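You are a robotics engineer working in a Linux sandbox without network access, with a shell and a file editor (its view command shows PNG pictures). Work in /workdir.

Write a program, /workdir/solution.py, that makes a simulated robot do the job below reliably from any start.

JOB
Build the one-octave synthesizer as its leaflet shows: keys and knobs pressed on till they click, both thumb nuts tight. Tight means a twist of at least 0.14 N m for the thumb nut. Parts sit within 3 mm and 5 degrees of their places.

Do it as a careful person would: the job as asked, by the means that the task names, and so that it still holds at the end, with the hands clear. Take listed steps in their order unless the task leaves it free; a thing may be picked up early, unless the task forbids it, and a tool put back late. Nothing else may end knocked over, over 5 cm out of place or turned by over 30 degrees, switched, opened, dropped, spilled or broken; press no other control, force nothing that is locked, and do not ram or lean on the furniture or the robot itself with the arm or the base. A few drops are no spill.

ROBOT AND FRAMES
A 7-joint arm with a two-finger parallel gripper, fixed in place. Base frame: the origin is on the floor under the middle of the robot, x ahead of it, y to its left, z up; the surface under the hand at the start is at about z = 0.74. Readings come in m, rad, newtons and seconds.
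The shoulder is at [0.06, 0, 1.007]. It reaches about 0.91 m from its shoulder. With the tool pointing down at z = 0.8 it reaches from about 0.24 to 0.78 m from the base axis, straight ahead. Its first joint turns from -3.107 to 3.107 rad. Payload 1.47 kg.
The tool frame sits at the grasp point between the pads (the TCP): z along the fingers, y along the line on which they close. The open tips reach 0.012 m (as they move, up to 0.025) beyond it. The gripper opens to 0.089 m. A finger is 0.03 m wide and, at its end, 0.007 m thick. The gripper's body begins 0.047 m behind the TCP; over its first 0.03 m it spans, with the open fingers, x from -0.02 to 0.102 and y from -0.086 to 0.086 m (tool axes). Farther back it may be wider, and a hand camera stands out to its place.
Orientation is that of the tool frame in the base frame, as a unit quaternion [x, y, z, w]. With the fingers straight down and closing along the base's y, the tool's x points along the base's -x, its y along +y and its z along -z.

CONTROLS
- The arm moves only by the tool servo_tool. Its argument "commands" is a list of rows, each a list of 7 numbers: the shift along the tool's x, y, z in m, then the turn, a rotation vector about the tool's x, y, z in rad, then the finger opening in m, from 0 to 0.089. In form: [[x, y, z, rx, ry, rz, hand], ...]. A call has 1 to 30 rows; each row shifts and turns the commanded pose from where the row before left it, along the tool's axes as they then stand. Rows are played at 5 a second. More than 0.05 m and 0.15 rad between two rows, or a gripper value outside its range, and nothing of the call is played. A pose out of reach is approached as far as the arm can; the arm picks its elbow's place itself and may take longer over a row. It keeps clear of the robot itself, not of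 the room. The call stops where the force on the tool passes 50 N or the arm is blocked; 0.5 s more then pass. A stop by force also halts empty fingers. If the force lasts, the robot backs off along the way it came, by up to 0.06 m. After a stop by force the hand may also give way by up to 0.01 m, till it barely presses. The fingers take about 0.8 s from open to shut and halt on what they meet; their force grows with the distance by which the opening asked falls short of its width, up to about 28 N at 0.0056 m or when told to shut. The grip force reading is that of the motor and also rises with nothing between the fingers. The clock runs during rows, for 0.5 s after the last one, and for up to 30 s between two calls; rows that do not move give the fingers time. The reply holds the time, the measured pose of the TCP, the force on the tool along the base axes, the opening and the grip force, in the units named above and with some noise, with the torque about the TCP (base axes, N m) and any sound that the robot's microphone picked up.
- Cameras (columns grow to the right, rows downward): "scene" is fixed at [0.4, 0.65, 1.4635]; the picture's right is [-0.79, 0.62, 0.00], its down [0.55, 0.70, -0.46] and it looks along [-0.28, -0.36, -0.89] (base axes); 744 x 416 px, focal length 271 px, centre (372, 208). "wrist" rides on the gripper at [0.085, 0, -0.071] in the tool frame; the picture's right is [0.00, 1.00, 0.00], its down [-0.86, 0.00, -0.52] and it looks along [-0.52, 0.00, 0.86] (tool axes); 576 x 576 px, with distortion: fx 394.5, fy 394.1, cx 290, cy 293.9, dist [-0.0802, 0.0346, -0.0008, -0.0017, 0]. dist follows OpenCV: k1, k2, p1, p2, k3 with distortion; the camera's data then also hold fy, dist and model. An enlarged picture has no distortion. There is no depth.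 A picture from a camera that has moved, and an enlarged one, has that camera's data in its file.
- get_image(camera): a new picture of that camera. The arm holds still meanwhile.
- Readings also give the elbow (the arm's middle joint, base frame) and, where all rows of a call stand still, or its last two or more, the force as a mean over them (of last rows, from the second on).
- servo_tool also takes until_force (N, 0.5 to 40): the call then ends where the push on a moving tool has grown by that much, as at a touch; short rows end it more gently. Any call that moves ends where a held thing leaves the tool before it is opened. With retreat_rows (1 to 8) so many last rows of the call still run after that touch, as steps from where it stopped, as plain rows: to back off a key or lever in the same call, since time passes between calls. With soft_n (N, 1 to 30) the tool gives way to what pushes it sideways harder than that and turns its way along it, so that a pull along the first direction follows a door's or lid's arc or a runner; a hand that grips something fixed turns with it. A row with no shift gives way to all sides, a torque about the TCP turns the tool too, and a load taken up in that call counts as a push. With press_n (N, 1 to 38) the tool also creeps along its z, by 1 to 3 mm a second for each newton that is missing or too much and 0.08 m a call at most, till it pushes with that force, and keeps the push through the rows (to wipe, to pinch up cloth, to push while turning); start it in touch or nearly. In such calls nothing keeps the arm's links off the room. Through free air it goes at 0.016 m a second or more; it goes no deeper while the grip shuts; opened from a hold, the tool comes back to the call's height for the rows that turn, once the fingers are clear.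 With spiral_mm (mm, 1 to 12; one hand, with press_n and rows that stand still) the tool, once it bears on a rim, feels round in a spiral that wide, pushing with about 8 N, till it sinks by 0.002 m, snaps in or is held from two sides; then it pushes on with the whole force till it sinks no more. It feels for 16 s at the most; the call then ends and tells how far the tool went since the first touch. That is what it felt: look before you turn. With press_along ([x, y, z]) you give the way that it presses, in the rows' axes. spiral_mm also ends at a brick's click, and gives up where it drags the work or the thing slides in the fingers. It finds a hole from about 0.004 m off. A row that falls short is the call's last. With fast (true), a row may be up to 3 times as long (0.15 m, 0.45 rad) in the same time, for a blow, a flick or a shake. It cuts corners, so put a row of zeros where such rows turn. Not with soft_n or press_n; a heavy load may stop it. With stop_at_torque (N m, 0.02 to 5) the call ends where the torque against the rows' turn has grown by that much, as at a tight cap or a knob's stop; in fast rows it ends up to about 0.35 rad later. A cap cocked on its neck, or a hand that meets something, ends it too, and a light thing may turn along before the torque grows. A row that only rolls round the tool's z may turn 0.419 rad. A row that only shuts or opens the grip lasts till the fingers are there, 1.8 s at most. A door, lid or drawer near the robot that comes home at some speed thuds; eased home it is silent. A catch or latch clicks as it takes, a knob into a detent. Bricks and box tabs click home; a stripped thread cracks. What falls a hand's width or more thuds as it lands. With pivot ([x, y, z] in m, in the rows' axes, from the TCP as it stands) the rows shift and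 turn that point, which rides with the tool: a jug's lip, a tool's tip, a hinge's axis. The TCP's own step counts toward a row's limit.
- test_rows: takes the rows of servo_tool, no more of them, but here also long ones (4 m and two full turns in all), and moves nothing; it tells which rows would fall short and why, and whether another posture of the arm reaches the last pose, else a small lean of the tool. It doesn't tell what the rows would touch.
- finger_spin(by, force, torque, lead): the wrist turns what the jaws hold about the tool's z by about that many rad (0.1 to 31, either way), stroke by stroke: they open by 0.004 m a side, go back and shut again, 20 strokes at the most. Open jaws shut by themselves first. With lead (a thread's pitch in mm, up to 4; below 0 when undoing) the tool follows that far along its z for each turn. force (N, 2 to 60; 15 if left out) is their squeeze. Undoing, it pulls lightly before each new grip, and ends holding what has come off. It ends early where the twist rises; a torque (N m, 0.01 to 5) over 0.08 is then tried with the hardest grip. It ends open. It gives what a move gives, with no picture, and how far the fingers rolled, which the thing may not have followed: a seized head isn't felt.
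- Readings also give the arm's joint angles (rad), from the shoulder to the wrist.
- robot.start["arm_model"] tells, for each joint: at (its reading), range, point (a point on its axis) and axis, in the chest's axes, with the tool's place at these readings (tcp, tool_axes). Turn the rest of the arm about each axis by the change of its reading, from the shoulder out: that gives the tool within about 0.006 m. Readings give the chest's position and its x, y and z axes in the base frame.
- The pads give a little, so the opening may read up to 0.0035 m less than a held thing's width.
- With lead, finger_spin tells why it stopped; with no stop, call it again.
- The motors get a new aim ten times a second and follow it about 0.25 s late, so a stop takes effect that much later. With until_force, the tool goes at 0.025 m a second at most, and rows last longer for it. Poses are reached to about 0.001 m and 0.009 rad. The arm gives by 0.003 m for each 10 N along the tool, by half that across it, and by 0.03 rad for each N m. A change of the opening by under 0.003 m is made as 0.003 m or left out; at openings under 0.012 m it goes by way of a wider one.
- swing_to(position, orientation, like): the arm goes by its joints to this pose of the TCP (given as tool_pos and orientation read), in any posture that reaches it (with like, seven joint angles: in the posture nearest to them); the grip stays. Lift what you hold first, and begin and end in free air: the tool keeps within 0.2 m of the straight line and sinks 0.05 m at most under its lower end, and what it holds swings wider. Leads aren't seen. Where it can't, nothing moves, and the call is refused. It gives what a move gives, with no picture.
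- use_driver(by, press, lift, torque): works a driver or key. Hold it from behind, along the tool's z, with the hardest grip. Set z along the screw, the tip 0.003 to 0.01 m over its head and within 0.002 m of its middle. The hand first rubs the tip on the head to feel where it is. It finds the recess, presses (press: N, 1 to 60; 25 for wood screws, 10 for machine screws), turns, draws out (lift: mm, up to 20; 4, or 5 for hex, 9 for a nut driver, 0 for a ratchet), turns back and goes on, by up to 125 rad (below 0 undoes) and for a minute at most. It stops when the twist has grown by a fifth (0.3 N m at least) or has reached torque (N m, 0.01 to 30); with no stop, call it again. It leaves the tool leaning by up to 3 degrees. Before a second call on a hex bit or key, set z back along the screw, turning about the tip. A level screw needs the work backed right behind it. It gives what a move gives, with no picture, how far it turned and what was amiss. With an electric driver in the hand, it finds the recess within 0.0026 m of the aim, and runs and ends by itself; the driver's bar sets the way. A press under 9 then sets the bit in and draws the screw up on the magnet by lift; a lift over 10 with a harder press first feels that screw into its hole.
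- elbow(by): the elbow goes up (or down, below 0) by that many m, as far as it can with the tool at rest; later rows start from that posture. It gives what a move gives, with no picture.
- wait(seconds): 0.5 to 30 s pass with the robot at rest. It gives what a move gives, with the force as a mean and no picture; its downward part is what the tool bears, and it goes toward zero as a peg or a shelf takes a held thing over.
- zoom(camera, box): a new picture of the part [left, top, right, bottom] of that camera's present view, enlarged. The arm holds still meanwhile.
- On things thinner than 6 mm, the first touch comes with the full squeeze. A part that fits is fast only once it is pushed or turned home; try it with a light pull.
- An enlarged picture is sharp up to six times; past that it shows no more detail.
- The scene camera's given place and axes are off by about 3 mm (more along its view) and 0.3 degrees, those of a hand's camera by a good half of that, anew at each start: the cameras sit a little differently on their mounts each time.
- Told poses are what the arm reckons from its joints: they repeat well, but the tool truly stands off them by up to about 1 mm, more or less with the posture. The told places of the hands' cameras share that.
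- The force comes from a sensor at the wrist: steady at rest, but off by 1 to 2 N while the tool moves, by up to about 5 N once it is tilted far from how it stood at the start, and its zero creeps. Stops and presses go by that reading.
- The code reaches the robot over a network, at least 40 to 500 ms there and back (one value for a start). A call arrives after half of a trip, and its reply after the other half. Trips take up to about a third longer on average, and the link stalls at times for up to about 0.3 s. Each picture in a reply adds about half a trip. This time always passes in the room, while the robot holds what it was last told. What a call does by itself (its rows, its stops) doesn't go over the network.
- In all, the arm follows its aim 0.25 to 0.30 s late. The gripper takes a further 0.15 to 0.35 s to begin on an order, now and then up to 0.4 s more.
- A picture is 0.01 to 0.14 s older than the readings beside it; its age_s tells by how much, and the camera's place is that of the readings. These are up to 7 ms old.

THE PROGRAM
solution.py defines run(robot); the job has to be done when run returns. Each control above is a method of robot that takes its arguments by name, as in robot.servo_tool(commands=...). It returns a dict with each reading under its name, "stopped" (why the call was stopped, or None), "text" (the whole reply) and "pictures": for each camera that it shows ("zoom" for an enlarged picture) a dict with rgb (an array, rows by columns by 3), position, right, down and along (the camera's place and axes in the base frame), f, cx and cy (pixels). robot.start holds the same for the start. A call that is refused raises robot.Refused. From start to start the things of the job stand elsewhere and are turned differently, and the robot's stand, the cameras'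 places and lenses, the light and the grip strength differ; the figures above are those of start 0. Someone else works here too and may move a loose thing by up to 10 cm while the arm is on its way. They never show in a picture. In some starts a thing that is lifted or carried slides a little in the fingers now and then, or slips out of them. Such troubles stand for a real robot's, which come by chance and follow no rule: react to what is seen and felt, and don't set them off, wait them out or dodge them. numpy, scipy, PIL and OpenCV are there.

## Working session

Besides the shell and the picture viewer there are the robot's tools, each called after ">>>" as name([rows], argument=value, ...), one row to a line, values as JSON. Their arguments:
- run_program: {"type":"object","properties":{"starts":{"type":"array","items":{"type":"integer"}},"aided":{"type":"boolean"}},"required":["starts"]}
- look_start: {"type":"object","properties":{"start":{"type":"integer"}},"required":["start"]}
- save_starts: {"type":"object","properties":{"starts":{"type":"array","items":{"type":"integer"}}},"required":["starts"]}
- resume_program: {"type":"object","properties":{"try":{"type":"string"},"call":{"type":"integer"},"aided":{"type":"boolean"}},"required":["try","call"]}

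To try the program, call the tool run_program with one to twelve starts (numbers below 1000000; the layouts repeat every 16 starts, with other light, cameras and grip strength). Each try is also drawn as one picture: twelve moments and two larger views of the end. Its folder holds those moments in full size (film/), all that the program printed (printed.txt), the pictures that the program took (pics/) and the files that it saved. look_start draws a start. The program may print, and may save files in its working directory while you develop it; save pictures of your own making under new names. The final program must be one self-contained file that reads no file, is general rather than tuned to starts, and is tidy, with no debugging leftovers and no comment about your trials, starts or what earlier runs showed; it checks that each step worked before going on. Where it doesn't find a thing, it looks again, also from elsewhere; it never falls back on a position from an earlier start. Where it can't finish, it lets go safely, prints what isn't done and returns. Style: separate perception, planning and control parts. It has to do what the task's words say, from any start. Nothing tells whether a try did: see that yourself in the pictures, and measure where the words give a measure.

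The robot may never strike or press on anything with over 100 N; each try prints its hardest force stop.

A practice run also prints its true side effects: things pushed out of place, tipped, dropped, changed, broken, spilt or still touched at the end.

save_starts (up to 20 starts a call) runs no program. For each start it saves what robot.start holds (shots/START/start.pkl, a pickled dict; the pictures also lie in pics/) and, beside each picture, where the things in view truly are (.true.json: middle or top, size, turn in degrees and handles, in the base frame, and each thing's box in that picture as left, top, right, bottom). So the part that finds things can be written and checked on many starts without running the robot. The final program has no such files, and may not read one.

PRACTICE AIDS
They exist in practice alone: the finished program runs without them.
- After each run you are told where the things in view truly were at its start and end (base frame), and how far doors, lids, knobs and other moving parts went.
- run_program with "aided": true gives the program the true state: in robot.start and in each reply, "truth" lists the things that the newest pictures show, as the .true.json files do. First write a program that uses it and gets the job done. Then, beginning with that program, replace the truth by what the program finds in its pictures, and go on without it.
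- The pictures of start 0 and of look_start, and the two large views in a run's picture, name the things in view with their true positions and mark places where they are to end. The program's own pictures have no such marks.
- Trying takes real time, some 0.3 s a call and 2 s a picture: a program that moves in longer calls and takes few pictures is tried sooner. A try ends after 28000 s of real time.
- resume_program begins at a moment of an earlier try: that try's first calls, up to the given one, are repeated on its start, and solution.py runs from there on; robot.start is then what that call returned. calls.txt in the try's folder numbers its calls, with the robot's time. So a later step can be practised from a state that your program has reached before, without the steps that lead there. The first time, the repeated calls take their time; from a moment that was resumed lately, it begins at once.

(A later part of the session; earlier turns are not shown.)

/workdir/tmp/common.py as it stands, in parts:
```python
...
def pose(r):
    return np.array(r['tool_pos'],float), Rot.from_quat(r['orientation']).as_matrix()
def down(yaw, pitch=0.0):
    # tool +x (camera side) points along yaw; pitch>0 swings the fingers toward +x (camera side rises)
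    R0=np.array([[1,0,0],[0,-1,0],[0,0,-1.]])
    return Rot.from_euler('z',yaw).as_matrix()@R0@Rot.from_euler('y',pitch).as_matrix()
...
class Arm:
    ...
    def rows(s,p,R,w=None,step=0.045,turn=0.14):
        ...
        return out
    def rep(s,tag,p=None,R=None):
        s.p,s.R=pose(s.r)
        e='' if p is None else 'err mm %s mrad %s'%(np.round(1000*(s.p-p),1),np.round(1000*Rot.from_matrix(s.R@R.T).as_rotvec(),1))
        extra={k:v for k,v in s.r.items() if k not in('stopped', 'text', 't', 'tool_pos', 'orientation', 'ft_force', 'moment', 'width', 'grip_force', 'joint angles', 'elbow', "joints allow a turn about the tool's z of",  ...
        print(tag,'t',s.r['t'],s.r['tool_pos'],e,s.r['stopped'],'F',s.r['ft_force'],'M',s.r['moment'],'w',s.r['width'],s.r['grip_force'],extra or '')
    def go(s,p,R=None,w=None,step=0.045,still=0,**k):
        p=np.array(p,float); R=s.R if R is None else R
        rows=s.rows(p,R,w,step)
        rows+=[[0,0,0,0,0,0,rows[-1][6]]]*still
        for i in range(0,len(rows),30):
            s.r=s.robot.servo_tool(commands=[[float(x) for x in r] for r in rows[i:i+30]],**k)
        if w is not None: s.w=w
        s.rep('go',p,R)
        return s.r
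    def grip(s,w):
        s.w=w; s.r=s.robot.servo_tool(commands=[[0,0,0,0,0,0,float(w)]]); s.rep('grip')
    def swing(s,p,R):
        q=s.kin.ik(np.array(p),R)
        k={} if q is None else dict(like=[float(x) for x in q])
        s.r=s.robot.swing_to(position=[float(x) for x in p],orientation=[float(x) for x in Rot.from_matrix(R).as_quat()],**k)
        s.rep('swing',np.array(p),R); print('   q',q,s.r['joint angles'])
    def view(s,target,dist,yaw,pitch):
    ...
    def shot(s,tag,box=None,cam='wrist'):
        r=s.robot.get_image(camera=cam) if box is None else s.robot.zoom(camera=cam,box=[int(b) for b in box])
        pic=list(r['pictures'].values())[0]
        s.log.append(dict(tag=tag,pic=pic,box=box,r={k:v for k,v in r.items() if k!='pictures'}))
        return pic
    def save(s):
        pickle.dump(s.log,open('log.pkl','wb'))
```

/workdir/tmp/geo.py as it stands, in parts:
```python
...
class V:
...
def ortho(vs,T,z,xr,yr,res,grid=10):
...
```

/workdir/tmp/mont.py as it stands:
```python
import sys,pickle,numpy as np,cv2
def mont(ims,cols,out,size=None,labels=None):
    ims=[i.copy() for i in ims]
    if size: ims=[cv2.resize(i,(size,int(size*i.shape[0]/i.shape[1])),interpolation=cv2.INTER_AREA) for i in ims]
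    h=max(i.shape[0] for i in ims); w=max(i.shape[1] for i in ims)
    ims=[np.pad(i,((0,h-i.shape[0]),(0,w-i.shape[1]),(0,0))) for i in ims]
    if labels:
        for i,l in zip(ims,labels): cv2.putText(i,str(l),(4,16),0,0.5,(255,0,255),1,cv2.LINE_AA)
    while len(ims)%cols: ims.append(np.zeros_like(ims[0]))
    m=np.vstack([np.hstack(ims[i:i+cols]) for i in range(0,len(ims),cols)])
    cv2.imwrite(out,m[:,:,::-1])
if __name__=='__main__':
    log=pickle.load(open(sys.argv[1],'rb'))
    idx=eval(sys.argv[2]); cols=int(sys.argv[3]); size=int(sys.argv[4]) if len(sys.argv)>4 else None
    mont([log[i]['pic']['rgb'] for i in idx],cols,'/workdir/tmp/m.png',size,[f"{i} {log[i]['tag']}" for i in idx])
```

>>> run_program(starts=[0], aided=true)

```text
start 0: the program ran to its end; ended at 98 s after 80 calls; force stops 0; side effects: none; picture: runs/006_start0/film.png
truly, at the start (base frame, m): knob panel middle [0.607, 0.066, 0.746], turned -45.0 degrees; black piano key middle [0.47, 0.176, 0.746], turned 155.0 degrees; black piano key middle [0.521, 0.247, 0.746], turned -167.0 degrees; black piano key middle [0.554, 0.316, 0.746], turned -115.0 degrees; black piano key middle [0.768, 0.143, 0.746], turned 33.0 degrees; black piano key middle [0.348, 0.176, 0.746], turned -66.0 degrees; white cf piano key middle [0.062, 0.656, 0.749], turned -86.0 degrees; white dga piano key middle [0.071, 0.537, 0.749], turned 149.0 degrees; white eb piano key middle [0.188, 0.439, 0.749], turned -56.0 degrees; white cf piano key middle [-0.038, 0.544, 0.749], turned -50.0 degrees; white dga piano key middle [0.169, 0.725, 0.749], turned 49.0 degrees; white dga piano key middle [0.333, 0.592, 0.749], turned -160.0 degrees; white eb piano key middle [0.249,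 0.668, 0.749], turned -51.0 degrees; white end piano key middle [0.111, 0.474, 0.749], turned -65.0 degrees; thumb nut middle [0.205, 0.294, 0.747], turned -45.0 degrees; thumb nut middle [0.182, 0.538, 0.747], turned -133.0 degrees
truly, at the end (base frame, m): knob panel middle [0.607, 0.066, 0.746], turned -45.0 degrees; black piano key middle [0.47, 0.176, 0.746], turned 155.0 degrees; black piano key middle [0.521, 0.247, 0.746], turned -167.0 degrees; black piano key middle [0.554, 0.316, 0.746], turned -115.0 degrees; black piano key middle [0.768, 0.143, 0.746], turned 33.0 degrees; black piano key middle [0.348, 0.176, 0.746], turned -66.0 degrees; white cf piano key middle [0.062, 0.656, 0.749], turned -86.0 degrees; white dga piano key middle [0.071, 0.537, 0.749], turned 149.0 degrees; white eb piano key middle [0.188, 0.439, 0.749], turned -56.0 degrees; white cf piano key middle [-0.038, 0.544, 0.749], turned -50.0 degrees; white dga piano key middle [0.169, 0.725, 0.749], turned 49.0 degrees; white dga piano key middle [0.333, 0.592, 0.749], turned -160.0 degrees; white eb piano key middle [0.249, 0.668, 0.749], turned -51.0 degrees; white end piano key middle [0.111, 0.474, 0.749], turned -65.0 degrees; thumb nut middle [0.205, 0.294, 0.747], turned -45.0 degrees; thumb nut middle [0.182, 0.538, 0.747], turned -133.0 degrees
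```

```bash
cd /workdir && d=$(ls -d runs/* | tail -1) && cut -c1-150 $d/out.txt | sed 's/  */ /g; s/\[ /[/g; s/ 0\. 0\. 0\.//' | awk '{print substr($0,1,110)}' ; python3 tmp/mont.py $d/log.pkl "[0,1]" 2
```

```text
swing t 3.1 [0.3302, 0.3403, 0.8999] err mm [0.2 0.3 -0.1] mrad [-0.8 1.8 5. ] None F [0.1, 0.3, -0.4] M [-0.0
 q [0.8994 -0.033 0.0002 2.2829 0. 0.8916 0.1141] [1.047, -0.031, -0.148, 2.279, -0.003, 0.894, 0.113]
[0. 0. 50.] -> [0. -0.1 0.2] [2. -4. 1.] [1.038, 0.059, -0.14, 2.339, 0.014, 0.747, 0.105]
[0.3 0. 0. ] -> [-0.1 -0.1 0.3] [2. -4. 1.] [1.038, 0.059, -0.14, 2.339, 0.014, 0.747, 0.105]
[0.3 0. 0. ] -> [0.8 -0.3 0. ] [2. -4. 1.] [1.038, 0.063, -0.14, 2.335, 0.016, 0.747, 0.105]
[0.3 0. 0. ] -> [0.8 -0.4 0.1] [2. -4. 1.] [1.038, 0.063, -0.14, 2.335, 0.014, 0.747, 0.105]
[0.3 0. 0. ] -> [0.8 -0.4 0.1] [2. -4. 1.] [1.038, 0.063, -0.14, 2.335, 0.014, 0.747, 0.105]
[0.3 0. 0. ] -> [1.8 -0.4 0.1] [2. -4. 1.] [1.038, 0.066, -0.138, 2.332, 0.016, 0.749, 0.105]
[-0.3 0. 0. ] -> [1.7 -0.4 0.2] [2. -4. 1.] [1.038, 0.066, -0.138, 2.332, 0.016, 0.749, 0.105]
[-0.3 0. 0. ] -> [0.6 -0.3 0.1] [2. -4. 1.] [1.038, 0.063, -0.138, 2.335, 0.014, 0.747, 0.105]
[-0.3 0. 0. ] -> [0.6 -0.4 0.1] [2. -4. 1.] [1.038, 0.063, -0.138, 2.335, 0.014, 0.747, 0.105]
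[-0.3 0. 0. ] -> [0.6 -0.4 0.1] [2. -4. 1.] [1.038, 0.063, -0.138, 2.335, 0.014, 0.747, 0.105]
[-0.3 0. 0. ] -> [-0.5 -0.1 0.2] [2. -4. 1.] [1.038, 0.059, -0.138, 2.339, 0.014, 0.747, 0.105]
[-0.3 0. 0. ] -> [-0.4 -0.1 0.2] [2. -4. 1.] [1.038, 0.059, -0.138, 2.339, 0.014, 0.747, 0.105]
[-0.3 0. 0. ] -> [-0.4 -0.1 0.2] [2. -4. 1.] [1.038, 0.059, -0.138, 2.339, 0.014, 0.747, 0.105]
[-0.3 0. 0. ] -> [-0.4 -0.1 0.2] [2. -4. 1.] [1.038, 0.059, -0.138, 2.339, 0.014, 0.747, 0.105]
[0.3 0. 0. ] -> [-0.4 -0.1 0.2] [2. -4. 1.] [1.038, 0.059, -0.138, 2.339, 0.014, 0.747, 0.105]
[0.3 0. 0. ] -> [-0.5 -0.1 0.2] [2. -4. 1.] [1.038, 0.059, -0.138, 2.339, 0.014, 0.747, 0.105]
[0.3 0. 0. ] -> [-0.5 -0.1 0.2] [2. -4. 1.] [1.038, 0.059, -0.138, 2.339, 0.014, 0.747, 0.105]

[0. 0.3 0. ] -> [-0.3 0.8 0.2] [2. -4. 1.] [1.037, 0.059, -0.14, 2.339, 0.014, 0.747, 0.103]
[0. 0.3 0. ] -> [-0.4 0.8 0.2] [2. -4. 1.] [1.037, 0.059, -0.14, 2.339, 0.014, 0.747, 0.103]
[0. 0.3 0. ] -> [-0.4 0.8 0.2] [2. -4. 1.] [1.037, 0.059, -0.14, 2.339, 0.014, 0.747, 0.103]
[0. 0.3 0. ] -> [-0.4 0.8 0.2] [2. -4. 1.] [1.037, 0.059, -0.14, 2.339, 0.014, 0.747, 0.103]
[0. 0.3 0. ] -> [-0.1 1.8 0.1] [2. -4. 1.] [1.035, 0.059, -0.14, 2.339, 0.014, 0.747, 0.101]
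[0. -0.3 0. ] -> [-0.1 1.6 0.1] [2. -4. 1.] [1.035, 0.059, -0.14, 2.339, 0.014, 0.747, 0.101]
[0. -0.3 0. ] -> [-0.4 0.5 0.5] [2. -4. 1.] [1.037, 0.059, -0.138, 2.339, 0.014, 0.747, 0.103]
[0. -0.3 0. ] -> [-0.4 0.6 0.5] [2. -4. 1.] [1.037, 0.059, -0.14, 2.339, 0.014, 0.747, 0.103]
[0. -0.3 0. ] -> [-0.4 0.6 0.5] [2. -4. 1.] [1.037, 0.059, -0.14, 2.339, 0.014, 0.747, 0.103]
[0. -0.3 0. ] -> [-0.3 -0.3 0.2] [2. -4. 1.] [1.037, 0.059, -0.138, 2.339, 0.014, 0.747, 0.105]
[0. -0.3 0. ] -> [-0.3 -0.3 0.2] [2. -4. 1.] [1.037, 0.059, -0.138, 2.339, 0.014, 0.747, 0.105]
[0. -0.3 0. ] -> [-0.4 -0.2 0.2] [2. -4. 1.] [1.037, 0.059, -0.138, 2.339, 0.014, 0.747, 0.105]
[0. -0.3 0. ] -> [-0.4 -0.2 0.2] [2. -4. 1.] [1.037, 0.059, -0.138, 2.339, 0.014, 0.747, 0.105]
[0. 0.3 0. ] -> [-0.3 -0.3 0.2] [2. -4. 1.] [1.037, 0.059, -0.138, 2.339, 0.014, 0.747, 0.105]
[0. 0.3 0. ] -> [-0.4 -0.2 0.2] [2. -4. 1.] [1.037, 0.059, -0.138, 2.339, 0.014, 0.747, 0.105]
[0. 0.3 0. ] -> [-0.3 -0.3 0.2] [2. -4. 1.] [1.037, 0.059, -0.138, 2.339, 0.014, 0.747, 0.105]

[0. 0. 2.] -> [-0.4 -0.2 0.2] [2. -4. 1.] [1.037, 0.059, -0.138, 2.339, 0.014, 0.747, 0.105]
[0. 0. 2.] -> [-0.4 -0.2 0.2] [2. -4. 1.] [1.037, 0.059, -0.138, 2.339, 0.014, 0.747, 0.105]
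[0. 0. 2.] -> [-0.3 -0.3 0.2] [2. -4. 1.] [1.037, 0.059, -0.138, 2.339, 0.014, 0.747, 0.105]
[0. 0. 2.] -> [-0.3 -0.3 0.2] [2. -4. 10.] [1.037, 0.059, -0.138, 2.339, 0.014, 0.747, 0.113]
[0. 0. 2.] -> [-0.4 -0.2 0.3] [2. -4. 10.] [1.037, 0.059, -0.138, 2.339, 0.014, 0.747, 0.113]
[0. 0. -2.] -> [-0.3 -0.3 0.2] [2. -4. 10.] [1.037, 0.059, -0.138, 2.339, 0.014, 0.747, 0.113]
[0. 0. -2.] -> [-0.3 -0.3 0.3] [2. -4. 10.] [1.037, 0.059, -0.138, 2.339, 0.014, 0.747, 0.113]
[0. 0. -2.] -> [-0.3 -0.3 0.3] [2. -4. 1.] [1.037, 0.059, -0.138, 2.339, 0.014, 0.747, 0.105]
[0. 0. -2.] -> [-0.3 -0.3 0.3] [2. -4. 1.] [1.037, 0.059, -0.138, 2.339, 0.014, 0.747, 0.105]
[0. 0. -2.] -> [-0.3 -0.3 0.3] [2. -4. 1.] [1.037, 0.059, -0.138, 2.339, 0.014, 0.747, 0.105]
[0. 0. -2.] -> [-0.3 -0.3 0.3] [2. -4. 1.] [1.037, 0.059, -0.138, 2.339, 0.014, 0.747, 0.105]
[0. 0. -2.] -> [-0.3 -0.3 0.3] [2. -4. 1.] [1.037, 0.059, -0.138, 2.339, 0.014, 0.747, 0.105]
[0. 0. -2.] -> [-0.3 -0.3 0.3] [2. -4. -7.] [1.037, 0.059, -0.136, 2.339, 0.014, 0.747, 0.096]
[0. 0. 2.] -> [-0.3 -0.3 0.3] [2. -4. -7.] [1.037, 0.059, -0.136, 2.339, 0.014, 0.747, 0.096]
[0. 0. 2.] -> [-0.3 -0.3 0.3] [2. -4. -7.] [1.037, 0.059, -0.136, 2.339, 0.014, 0.747, 0.096]
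[0. 0. 2.] -> [-0.3 -0.3 0.3] [2. -4. 1.] [1.037, 0.059, -0.136, 2.339, 0.014, 0.747, 0.105]

[0. 0. 15.] -> [0.1 -0.4 15.3] [2. -4. 1.] [1.033, 0.093, -0.133, 2.349, 0.021, 0.705, 0.099]
[0. 0. 15.] -> [0.2 -0.5 30.3] [2. -4. 1.] [1.03, 0.127, -0.129, 2.36, 0.03, 0.66, 0.094]
[0. 0. -30.] -> [-0.1 -0.2 -0.3] [3. -1. 1.] [1.026, 0.059, -0.126, 2.339, 0.014, 0.747, 0.106]
[0. 0. 15.] -> [0.1 -0.3 15.6] [2. -6. 1.] [1.023, 0.094, -0.122, 2.349, 0.021, 0.703, 0.101]
[0. 0. 15.] -> [0.4 -0.2 30. ] [2. -4. 1.] [1.019, 0.126, -0.119, 2.36, 0.026, 0.66, 0.096]
[0. 0. -30.] -> [-0.1 -0.4 -0.6] [3. -1. 1.] [1.016, 0.058, -0.117, 2.339, 0.012, 0.747, 0.106]
[0. 0. 15.] -> [-0.1 -0.2 15.7] [2. -6. 1.] [1.012, 0.094, -0.113, 2.349, 0.019, 0.703, 0.101]
[0. 0. 15.] -> [-0.4 -0.4 30. ] [2. -4. 1.] [1.011, 0.126, -0.11, 2.361, 0.024, 0.66, 0.098]
[0. 0. -30.] -> [0.2 0.4 0. ] [3. -1. 1.] [1.005, 0.059, -0.108, 2.337, 0.012, 0.747, 0.106]
[0. 10. 0.] -> [-0. 10. 0.2] [2. -4. 1.] [0.991, 0.058, -0.117, 2.342, 0.012, 0.747, 0.082]
[0. -10. 0.] -> [-0.1 -0.1 0.2] [-0. -4. 1.] [1.004, 0.059, -0.105, 2.337, 0.01, 0.747, 0.106]
[0. 0. 15.] -> [-0.1 0.1 15.6] [2. -6. 1.] [1.0, 0.093, -0.101, 2.349, 0.017, 0.703, 0.101]
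[0. 0. -15.] -> [0.3 0.3 -0.4] [3. -1. 1.] [0.998, 0.059, -0.099, 2.337, 0.01, 0.747, 0.106]
[0. -10. 0.] -> [0.1 -10. 0.2] [-0. -4. 1.] [1.011, 0.063, -0.089, 2.334, 0.01, 0.749, 0.131]
[0. 10. 0.] -> [-0.1 0.1 0.4] [2. -4. 1.] [0.995, 0.059, -0.098, 2.339, 0.012, 0.747, 0.106]
[0. 0. 15.] -> [-0.3 -0. 15.1] [2. -4. 1.] [0.993, 0.091, -0.094, 2.351, 0.016, 0.703, 0.103]
[0. 0. -15.] -> [0.1 0.1 0.1] [3. -1. 1.] [0.991, 0.059, -0.093, 2.339, 0.01, 0.747, 0.108]
[0. 10. 0.] -> [-0. 10.5 -0.1] [2. -4. 1.] [0.977, 0.058, -0.103, 2.34, 0.012, 0.747, 0.082]
[0. -10. 0.] -> [0.4 0.3 0.2] [-0. -4. 1.] [0.988, 0.061, -0.091, 2.337, 0.009, 0.749, 0.108]
[0. 0. 15.] -> [-0.1 0.2 15.6] [2. -6. 1.] [0.986, 0.094, -0.087, 2.349, 0.016, 0.703, 0.103]
[0. 0. -15.] -> [0.3 0. -0.6] [3. -1. 1.] [0.983, 0.058, -0.086, 2.337, 0.009, 0.747, 0.108]
[0. -10. 0.] -> [-0.1 -9.5 -0.2] [-0. -4. 1.] [0.995, 0.063, -0.073, 2.334, 0.009, 0.749, 0.131]
[0. 10. 0.] -> [-0.1 -0.3 -0.1] [2. -4. 1.] [0.981, 0.059, -0.082, 2.337, 0.01, 0.749, 0.108]
[0. 0. 15.] -> [-0.7 -0.1 14.9] [2. -4. 1.] [0.979, 0.089, -0.079, 2.351, 0.014, 0.705, 0.106]
[0. 0. -15.] -> [0.1 -0.4 -0.2] [3. -1. 1.] [0.977, 0.059, -0.077, 2.337, 0.009, 0.747, 0.11]
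w t 91.8 [0.3297, 0.3402, 0.8499] None F [-0.2, 0.1, -0.4] M [-0.02, -0.02, 0.0] w 0.0304 0.1 {'mean force': [
swing t 94.8 [0.3003, 0.4199, 1.1005] err mm [0.3 -0.1 0.5] mrad [-0.2 -0.9 -1.2] None F [-0.1, 0.4, 0.2] M [-
 q [1.1644 0.0656 0.035 1.5976 -0.2935 1.5526 1.8266] [1.152, 0.066, 0.049, 1.595, -0.295, 1.555, 1.829]
grip t 96.3 [0.3002, 0.4196, 1.1] None F [-0.4, 0.1, 0.0] M [-0.01, -0.03, 0.02] w 0.0125 0.1 {'mean force': [
```

```bash
cd /workdir
python3 - <<'EOF'
s=open('tmp/common.py').read()
s=s.replace("""    def rep(s,tag,p=None,R=None):
        s.p,s.R=pose(s.r)
        e='' if p is None else 'err mm %s mrad %s'%(np.round(1000*(s.p-p),1),np.round(1000*Rot.from_matrix(s.R@R.T).as_rotvec(),1))""","""    def rep(s,tag,p=None,R=None):
        mp,mR=pose(s.r)
        if p is not None and not s.r['stopped']: s.p,s.R=p,R
        elif s.r['stopped']: s.p=mp
        e='' if p is None else 'err mm %s mrad %s'%(np.round(1000*(mp-p),1),np.round(1000*Rot.from_matrix(mR@R.T).as_rotvec(),0))""")
s=s.replace("""print(tag,'t',s.r['t'],s.r['tool_pos'],e,s.r['stopped'],""","""extra={k:v for k,v in extra.items() if not k.startswith('stopped in') and k!='mean force'}
        print(tag,'t',s.r['t'],'z',s.r['tool_pos'][2],e,(s.r['stopped'] or '')[:60],""")
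s=s.replace("""            s.r=s.robot.servo_tool(commands=[[float(x) for x in r] for r in rows[i:i+30]],**k)
""","""            s.r=s.robot.servo_tool(commands=[[float(x) for x in r] for r in rows[i:i+30]],**k)
            if s.r['stopped']: break
""")
s=s.replace("print('   q',q,s.r['joint angles'])","print('   q',s.r['joint angles'])")
open('tmp/common.py','w').write(s)
EOF
cat tmp/common.py > solution.py
cat >> solution.py <<'EOF'
import sys
D=np.radians; Z=np.array([0,0,1.])
def u(a): return np.array([np.cos(a),np.sin(a),0])
def case(x,y,z): return np.array([0.37506,0.38909,0.74])+(u(D(-45))*x+u(D(45))*y+Z*z)/1000
def run(robot):
    sys.stdout=open('out.txt','w')
    a=Arm(robot)
    try:
        # lying black key
        c=np.array([0.34859,0.17626,0.74]); yaw=D(-70.76)
        R=down(yaw,D(-20))
        corner=c+u(yaw)*(-0.014+0.0015+0.03*np.cos(D(20)))+Z*0.0015
        tcp=corner-R@np.array([0.015,0,0.018])
        a.swing(tcp+0.06*Z,R); a.shot('pre')
        a.go(tcp,R,0.085,step=0.01,until_force=5)
        a.grip(0.06); a.shot('held')
        a.go(tcp+0.08*Z); a.shot('held')
        key_in=R.T@(c+0.006*Z-u(yaw)*0.014-tcp)   # bottom centre
        spot=np.array([0.45,0.06,0.74]); R2=down(D(-90),D(67))
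        a.swing(spot+0.1*Z-R2@key_in,R2); a.shot('tilt',cam='scene')
        a.go(spot+0.01*Z-R2@key_in); a.go(spot-0.003*Z-R2@key_in,step=0.002,until_force=3)
        a.shot('tilt',[100,120,320,300],cam='scene')
        a.grip(0.087); a.shot('rel')
        a.go(a.p+0.08*Z); a.shot('rel')
        # regrasp: key long axis along x; which end is front?
        for yaw in (0,):
            R=down(D(yaw)); tcp=spot+Z*(0.014+0.0252)
            a.swing(tcp+0.06*Z,R); a.shot('pre')
        for o in a.log[-1]['r']['truth']:
            if 'black' in o['name']: print(o)
    finally:
        a.save(); sys.stdout.flush()
EOF
```

```text
(no output)
```

>>> run_program(starts=[0], aided=true)

```text
start 0: the program ran to its end; ended at 28 s after 18 calls; force stops 0; side effects: none; picture: runs/007_start0/film.png
truly, at the start (base frame, m): knob panel middle [0.607, 0.066, 0.746], turned -45.0 degrees; black piano key middle [0.47, 0.176, 0.746], turned 155.0 degrees; black piano key middle [0.521, 0.247, 0.746], turned -167.0 degrees; black piano key middle [0.554, 0.316, 0.746], turned -115.0 degrees; black piano key middle [0.768, 0.143, 0.746], turned 33.0 degrees; black piano key middle [0.348, 0.176, 0.746], turned -66.0 degrees; white cf piano key middle [0.062, 0.656, 0.749], turned -86.0 degrees; white dga piano key middle [0.071, 0.537, 0.749], turned 149.0 degrees; white eb piano key middle [0.188, 0.439, 0.749], turned -56.0 degrees; white cf piano key middle [-0.038, 0.544, 0.749], turned -50.0 degrees; white dga piano key middle [0.169, 0.725, 0.749], turned 49.0 degrees; white dga piano key middle [0.333, 0.592, 0.749], turned -160.0 degrees; white eb piano key middle [0.249, 0.668, 0.749], turned -51.0 degrees; white end piano key middle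 [0.111, 0.474, 0.749], turned -65.0 degrees; thumb nut middle [0.205, 0.294, 0.747], turned -45.0 degrees; thumb nut middle [0.182, 0.538, 0.747], turned -133.0 degrees
truly, at the end (base frame, m): knob panel middle [0.607, 0.066, 0.746], turned -45.0 degrees; black piano key middle [0.471, 0.177, 0.746], turned 156.0 degrees; black piano key middle [0.521, 0.247, 0.746], turned -167.0 degrees; black piano key middle [0.554, 0.316, 0.746], turned -115.0 degrees; black piano key middle [0.768, 0.143, 0.746], turned 33.0 degrees; black piano key middle [0.448, 0.063, 0.754], turned 88.0 degrees; white cf piano key middle [0.062, 0.656, 0.749], turned -86.0 degrees; white dga piano key middle [0.071, 0.537, 0.749], turned 149.0 degrees; white eb piano key middle [0.188, 0.439, 0.749], turned -56.0 degrees; white cf piano key middle [-0.038, 0.544, 0.749], turned -50.0 degrees; white dga piano key middle [0.169, 0.725, 0.749], turned 49.0 degrees; white dga piano key middle [0.333, 0.592, 0.749], turned -160.0 degrees; white eb piano key middle [0.249, 0.668, 0.749], turned -51.0 degrees; white end piano key middle [0.111, 0.474, 0.749], turned -65.0 degrees; thumb nut middle [0.205, 0.294, 0.747], turned -45.0 degrees; thumb nut middle [0.182, 0.538, 0.747], turned -133.0 degrees
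```

```bash
cd /workdir && d=$(ls -d runs/* | tail -1) && cat $d/out.txt | sed 's/  */ /g; s/\[ /[/g' ; python3 tmp/mont.py $d/log.pkl "range(8)" 4 380
```

```text
swing t 4.3 z 0.8235 err mm [-0. -0.1 -0. ] mrad [-3. -2. -1.] F [-0.1, 0.0, -0.4] M [0.01, -0.04, -0.01] w 0.0889 0.0 
 q [0.641, -0.175, -0.274, 2.71, 0.508, 0.649, 1.192]
go t 8.0 z 0.7627 err mm [-0.3 -0.1 -0.8] mrad [-4. -1. 2.] F [0.0, -0.1, -0.5] M [0.03, -0.01, 0.0] w 0.0846 0.1 
grip t 9.7 z 0.7629 F [-0.1, -0.2, -0.1] M [0.03, 0.0, 0.0] w 0.0718 27.9 
go t 11.5 z 0.8428 err mm [-0.5 0.2 -0.7] mrad [-4. -1. 2.] F [-0.5, -0.2, -1.3] M [0.1, -0.06, -0.02] w 0.0718 27.8 
swing t 15.4 z 0.8628 err mm [0.6 0.6 0.2] mrad [-5. -4. -3.] F [-1.0, -0.9, 1.4] M [0.26, 0.06, 0.19] w 0.0718 27.8 
 q [0.342, 0.504, 0.363, 1.995, -0.913, 1.723, 2.724]
go t 17.2 z 0.7723 err mm [0.8 0.6 -0.3] mrad [-2. -1. -1.] F [-1.0, -0.3, 1.5] M [0.27, 0.07, 0.19] w 0.0718 27.5 
go t 18.7 z 0.7705 err mm [0.4 0. 10.9] mrad [1. 2. -2.] stopped in row 3: the force on the tool changed by as much a F [-1.3, -1.4, 2.2] M [0.34, 0.02, 0.19] w 0.0718 27.9 
grip t 20.7 z 0.7705 F [-1.4, -0.9, 1.5] M [0.26, 0.03, 0.22] w 0.0866 0.1 
go t 22.7 z 0.8506 err mm [-0.8 0.1 0.1] mrad [3. 2. 0.] F [-1.3, -0.5, 1.4] M [0.22, 0.02, 0.22] w 0.0866 0.0 
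swing t 27.2 z 0.8398 err mm [0.3 0.4 0.6] mrad [-2. 2. 4.] F [-0.3, -0.1, -0.3] M [0.01, -0.04, 0.0] w 0.0866 0.1 
 q [0.129, -0.037, 0.024, 2.489, -0.002, 0.691, 0.152]
{'name': 'black piano key', 'centre': [0.471, 0.177, 0.746], 'size': [0.012, 0.072, 0.028], 'yaw': 156.0, 'tilt': 90, 'foot_top_z': [0.74, 0.752]}
{'name': 'black piano key', 'centre': [0.521, 0.247, 0.746], 'size': [0.012, 0.072, 0.028], 'yaw': -167.0, 'tilt': 90, 'foot_top_z': [0.74, 0.752]}
{'name': 'black piano key', 'centre': [0.554, 0.316, 0.746], 'size': [0.012, 0.072, 0.028], 'yaw': -115.0, 'tilt': 90, 'foot_top_z': [0.74, 0.752]}
{'name': 'black piano key', 'centre': [0.768, 0.143, 0.746], 'size': [0.012, 0.072, 0.028], 'yaw': 33.0, 'tilt': 90, 'foot_top_z': [0.74, 0.752]}
{'name': 'black piano key', 'centre': [0.448, 0.063, 0.754], 'size': [0.012, 0.072, 0.028], 'yaw': 88.0, 'tilt': 0, 'foot_top_z': [0.74, 0.768]}
```

View /workdir/tmp/m.png

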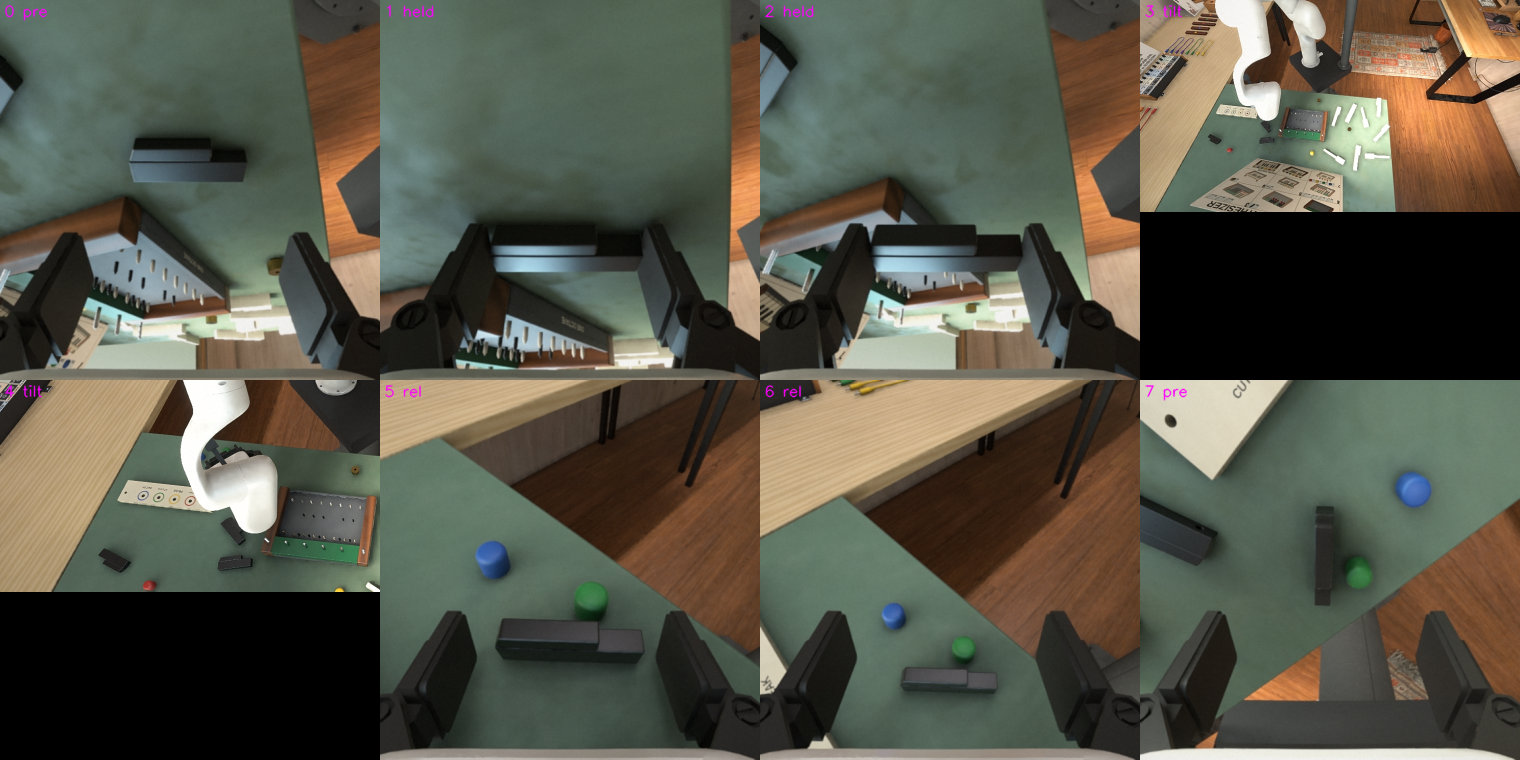

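```bash
cd /workdir && cat tmp/common.py > solution.py
cat >> solution.py <<'EOF'
import sys
D=np.radians; Z=np.array([0,0,1.])
def run(robot):
    sys.stdout=open('out.txt','w')
    a=Arm(robot)
    sc=robot.start['pictures']['scene']
    def box(p,h):
        q=p-sc['position']; d=q@sc['along']; u=q@sc['right']/d*sc['f']+sc['cx']; v=q@sc['down']/d*sc['f']+sc['cy']; r=h/d*sc['f']
        return [max(0,u-r*1.79),max(0,v-r),min(744,u+r*1.79),min(416,v+r)]
    try:
        p=np.array([0.42,-0.05,1.15])
        d=p-sc['position']; az=np.arctan2(d[1],d[0])
        for yaw,w in ((az+np.pi/2,0.072),(az,0.089),(az,0.056),(az,0.022)):
            a.swing(p,down(yaw)); a.grip(w)
            a.shot('hand',box(p+0.1*Z,0.16),cam='scene')
            a.shot('hand',box(p+0.02*Z,0.075),cam='scene')
    finally:
        a.save(); sys.stdout.flush()
EOF
python3 -c "
import pickle
for i in (4,7,8,14,15):
    s=pickle.load(open(f'shots/{i}/start.pkl','rb'))['pictures']['scene']; print(i,s['position'],s['along'])"
```

```text
4 [ 0.22   -0.65    1.3035] [ 0.198   0.6754 -0.7104]
7 [0.05  0.65  1.304] [ 0.6638 -0.2689 -0.6979]
8 [0.05   0.65   1.3035] [ 0.1725 -0.7443 -0.6452]
14 [0.05  0.5   1.464] [ 0.4894 -0.2246 -0.8426]
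15 [0.05   0.5    1.4635] [ 0.615   0.0849 -0.7839]
```

```bash
cd /workdir && sed -i 's/p=np.array(\[0.42,-0.05,1.15\])/p=np.array([0.32,-0.12,1.03])/' solution.py
```

```text
(no output)
```

>>> run_program(starts=[4], aided=true)

```text
start 4: the program ran to its end; ended at 16 s after 16 calls; force stops 0; side effects: none; picture: runs/008_start4/film.png
truly, at the start (base frame, m): knob panel middle [0.471, -0.444, 0.746], turned -92.0 degrees; black piano key middle [0.38, -0.525, 0.746], turned -108.0 degrees; black piano key middle [0.346, -0.383, 0.746], turned -162.0 degrees; black piano key middle [0.348, -0.297, 0.746], turned 102.0 degrees; black piano key middle [0.399, -0.438, 0.746], turned 176.0 degrees; black piano key middle [0.562, -0.531, 0.746], turned -30.0 degrees; white cf piano key middle [0.264, 0.007, 0.749], turned -176.0 degrees; white dga piano key middle [0.384, 0.269, 0.749], turned 66.0 degrees; white eb piano key middle [0.36, 0.009, 0.749], turned -87.0 degrees; white cf piano key middle [0.401, 0.104, 0.749], turned -92.0 degrees; white dga piano key middle [0.564, 0.157, 0.749], turned 10.0 degrees; white dga piano key middle [0.55, 0.033, 0.749], turned -98.0 degrees; white eb piano key middle [0.516, 0.266, 0.749], turned -105.0 degrees; white end piano key middle [0.443, 0.18, 0.749], turned 119.0 degrees; thumb nut middle [0.34, -0.217, 0.747], turned 142.0 degrees; thumb nut middle [0.296, -0.384, 0.747], turned 132.0 degrees
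truly, at the end (base frame, m): knob panel middle [0.471, -0.444, 0.746], turned -92.0 degrees; black piano key middle [0.38, -0.525, 0.746], turned -108.0 degrees; black piano key middle [0.346, -0.383, 0.746], turned -162.0 degrees; black piano key middle [0.348, -0.297, 0.746], turned 102.0 degrees; black piano key middle [0.399, -0.438, 0.746], turned 176.0 degrees; black piano key middle [0.562, -0.531, 0.746], turned -30.0 degrees; white cf piano key middle [0.264, 0.007, 0.749], turned -176.0 degrees; white dga piano key middle [0.384, 0.269, 0.749], turned 66.0 degrees; white eb piano key middle [0.36, 0.009, 0.749], turned -87.0 degrees; white cf piano key middle [0.401, 0.104, 0.749], turned -92.0 degrees; white dga piano key middle [0.564, 0.157, 0.749], turned 10.0 degrees; white dga piano key middle [0.55, 0.033, 0.749], turned -98.0 degrees; white eb piano key middle [0.516, 0.266, 0.749], turned -105.0 degrees; white end piano key middle [0.443, 0.18, 0.749], turned 119.0 degrees; thumb nut middle [0.34, -0.217, 0.747], turned 142.0 degrees; thumb nut middle [0.296, -0.384, 0.747], turned 132.0 degrees
```

```bash
cd /workdir/tmp && cat > hand.py <<'EOF'
from fit import *
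from mont import mont
import glob
log=pickle.load(open(sorted(glob.glob('../runs/*'))[-1]+'/log.pkl','rb'))
ims=[]
def T(l,cols):
    R=Rot.from_quat(l['r']['orientation']).as_matrix(); T=np.eye(4); T[:3,:3]=R@np.array(cols).T; T[:3,3]=l['r']['tool_pos']; return T
ims.append(ortho([V(log[0]['pic']),V(log[1]['pic'])],T(log[0],[[1,0,0],[0,0,-1],[0,1,0]]),0,(-110,130),(-40,260),0.4,20))
ims.append(ortho([V(log[2]['pic']),V(log[3]['pic'])],T(log[2],[[0,1,0],[0,0,-1],[-1,0,0]]),0,(-110,110),(-40,260),0.4,20))
ims.append(ortho([V(log[6]['pic']),V(log[7]['pic'])],T(log[6],[[0,1,0],[0,0,-1],[-1,0,0]]),12,(-70,70),(-40,110),0.2,10))
cv2.imwrite('m.png',np.hstack(ims)[:,:,::-1])
EOF
python3 hand.py
```

```text
Traceback (most recent call last):
  File "/workdir/tmp/hand.py", line 8, in <module>
    ims.append(ortho([V(log[0]['pic']),V(log[1]['pic'])],T(log[0],[[1,0,0],[0,0,-1],[0,1,0]]),0,(-110,130),(-40,260),0.4,20))
                                                         ~^^^^^^^^^^^^^^^^^^^^^^^^^^^^^^^^^^^
  File "/workdir/tmp/hand.py", line 7, in T
    R=Rot.from_quat(l['r']['orientation']).as_matrix(); T=np.eye(4); T[:3,:3]=R@np.array(cols).T; T[:3,3]=l['r']['tool_pos']; return T
                    ~~~~~~^^^^^^^^^^^^^^^
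KeyError: 'orientation'
```

View /workdir/tmp/m.png

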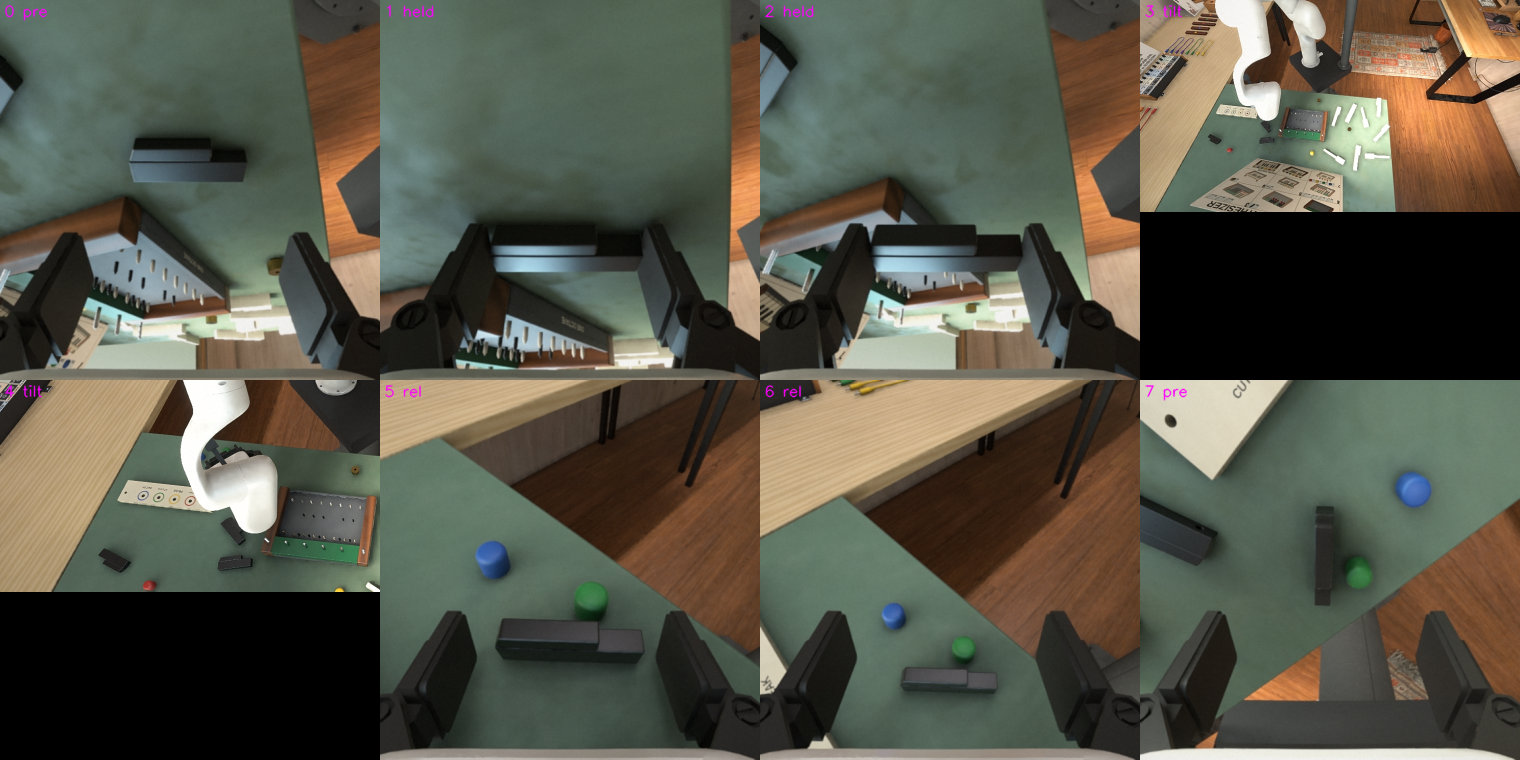

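```bash
cd /workdir/tmp && cat > hand.py <<'EOF'
from fit import *
from common import down
import glob
log=pickle.load(open(sorted(glob.glob('../runs/*'))[-1]+'/log.pkl','rb'))
print(log[0]['r'].keys())
p=np.array([0.32,-0.12,1.03]); d=p-log[0]['pic']['position']; az=np.arctan2(d[1],d[0])
ims=[]
def T(yaw,cols):
    T=np.eye(4); T[:3,:3]=down(yaw)@np.array(cols).T; T[:3,3]=p; return T
ims.append(ortho([V(log[0]['pic']),V(log[1]['pic'])],T(az+np.pi/2,[[1,0,0],[0,0,-1],[0,1,0]]),0,(-110,130),(-40,260),0.4,20))
ims.append(ortho([V(log[2]['pic']),V(log[3]['pic'])],T(az,[[0,1,0],[0,0,-1],[-1,0,0]]),0,(-110,110),(-40,260),0.4,20))
ims.append(ortho([V(log[6]['pic']),V(log[7]['pic'])],T(az,[[0,1,0],[0,0,-1],[-1,0,0]]),12,(-70,70),(-40,110),0.2,10))
cv2.imwrite('m.png',np.hstack(ims)[:,:,::-1])
EOF
python3 hand.py
```

```text
dict_keys(['stopped', 'text', '2.22 times; it has an f, cx and cy of its own', 'truth'])
```

View /workdir/tmp/m.png

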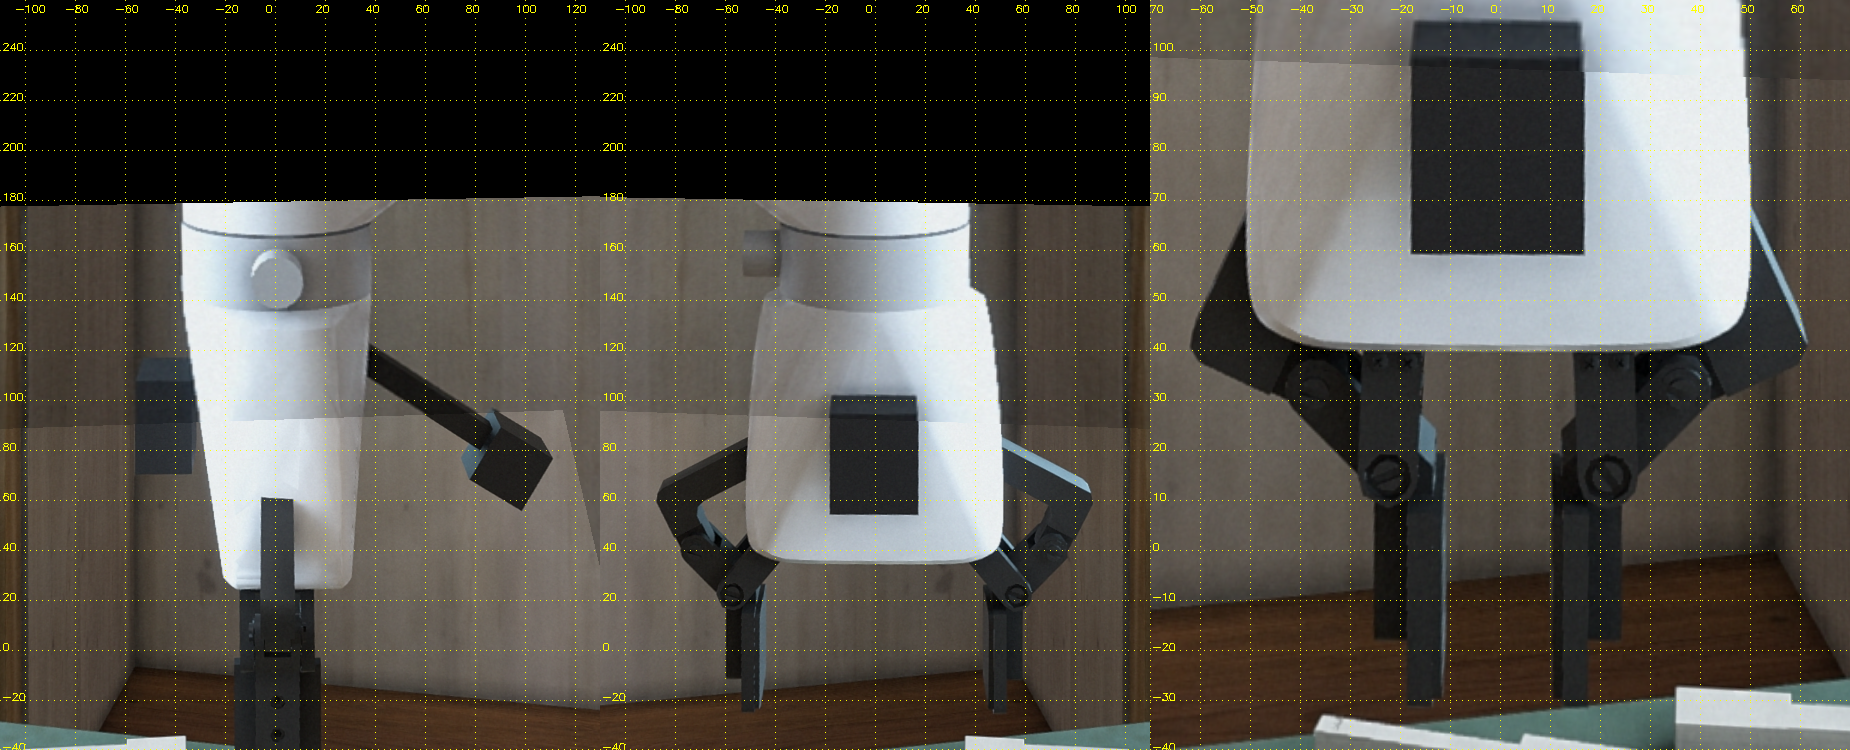

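```bash
cd /workdir
cat tmp/common.py > solution.py
cat >> solution.py <<'EOF'
import sys
D=np.radians; Z=np.array([0,0,1.]); Z0=0.7405
def u(a): return np.array([np.cos(a),np.sin(a),0])
def case(x,y,z): return np.array([0.37506,0.38909,Z0])+(u(D(-45))*x+u(D(45))*y+Z*z)/1000
TIP=0.025
def run(robot):
    sys.stdout=open('out.txt','w')
    a=Arm(robot)
    def exact(p,R):
        a.go(p+0.004*Z,R@Rot.from_euler('z',0.04).as_matrix()); a.go(p,R)
    def sink(p,n,d=0.001):
        for i in range(n): a.go(p-Z*d*(i+1))
    try:
        c=np.array([0.34859,0.17626,Z0]); yaw=D(-70.76)
        R=down(yaw,D(-25))
        corner=c+u(yaw)*(-0.014+0.000+0.03*np.cos(D(25)))+Z*0.0015
        tcp=corner-R@np.array([0.015,0,0.018])
        a.swing(tcp+0.06*Z,R)
        a.go(tcp,R,0.085,step=0.01,until_force=5)
        a.grip(0.06); a.go(tcp+0.08*Z)
        key_in=R.T@(c+0.006*Z-u(yaw)*0.014-tcp)
        spot=np.array([0.35,0.19,Z0]); y2=D(120); R2=down(y2,D(60))
        a.swing(spot+0.1*Z-R2@key_in,R2)
        a.go(spot+0.01*Z-R2@key_in); a.go(spot-0.003*Z-R2@key_in,step=0.002,until_force=3)
        a.grip(0.087); a.go(a.p+0.08*Z)
        R=down(y2-np.pi/2); tcp=spot+Z*(0.015+TIP)
        a.swing(tcp+0.06*Z,R); a.grip(0.03); a.shot('pre')
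        a.go(tcp,step=0.01,until_force=5); a.grip(0); a.go(tcp+0.06*Z); a.shot('held')
        R=down(D(45)); t=case(0,-24,29+15)+TIP*Z
        a.go(t+0.04*Z,R); exact(t+0.01*Z,R); a.shot('hover')
        print('BLACK in'); a.go(t+0.002*Z); sink(t+0.002*Z,9,0.002); a.shot('in')
        a.grip(0.018); a.go(t+0.06*Z); a.shot('after')
        # white
        c=np.array([0.18811,0.43918,Z0]); yaw=D(-56.06+90)
        R=down(yaw); tcp=c-0.033*u(yaw)+Z*(0.012+TIP)
        a.go(tcp+0.07*Z,R,0.04); exact(tcp+0.04*Z,R); a.shot('pre')
        a.go(tcp,step=0.01,until_force=5); a.grip(0); a.go(tcp+0.07*Z); a.shot('held')
        R=down(D(45)); t=case(-35.25,-45.5-33,29+12)+TIP*Z
        a.go(t+0.04*Z,R); exact(t+0.02*Z,R); a.shot('hover')
        print('WHITE in'); a.go(t+0.002*Z); sink(t+0.002*Z,4,0.002); a.shot('in')
        a.grip(0.03); a.go(t+0.03*Z); a.shot('after'); a.grip(0)
        print('press'); t=case(-35.25,-78,45)+0.0245*Z; a.go(t); sink(t,9,0.002); a.go(t+0.03*Z); a.shot('pressed')
        for o in a.log[-1]['r']['truth']:
            if o['centre'][2]>0.755: print(o)
    finally:
        a.save(); sys.stdout.flush()
EOF
```

```text
(no output)
```

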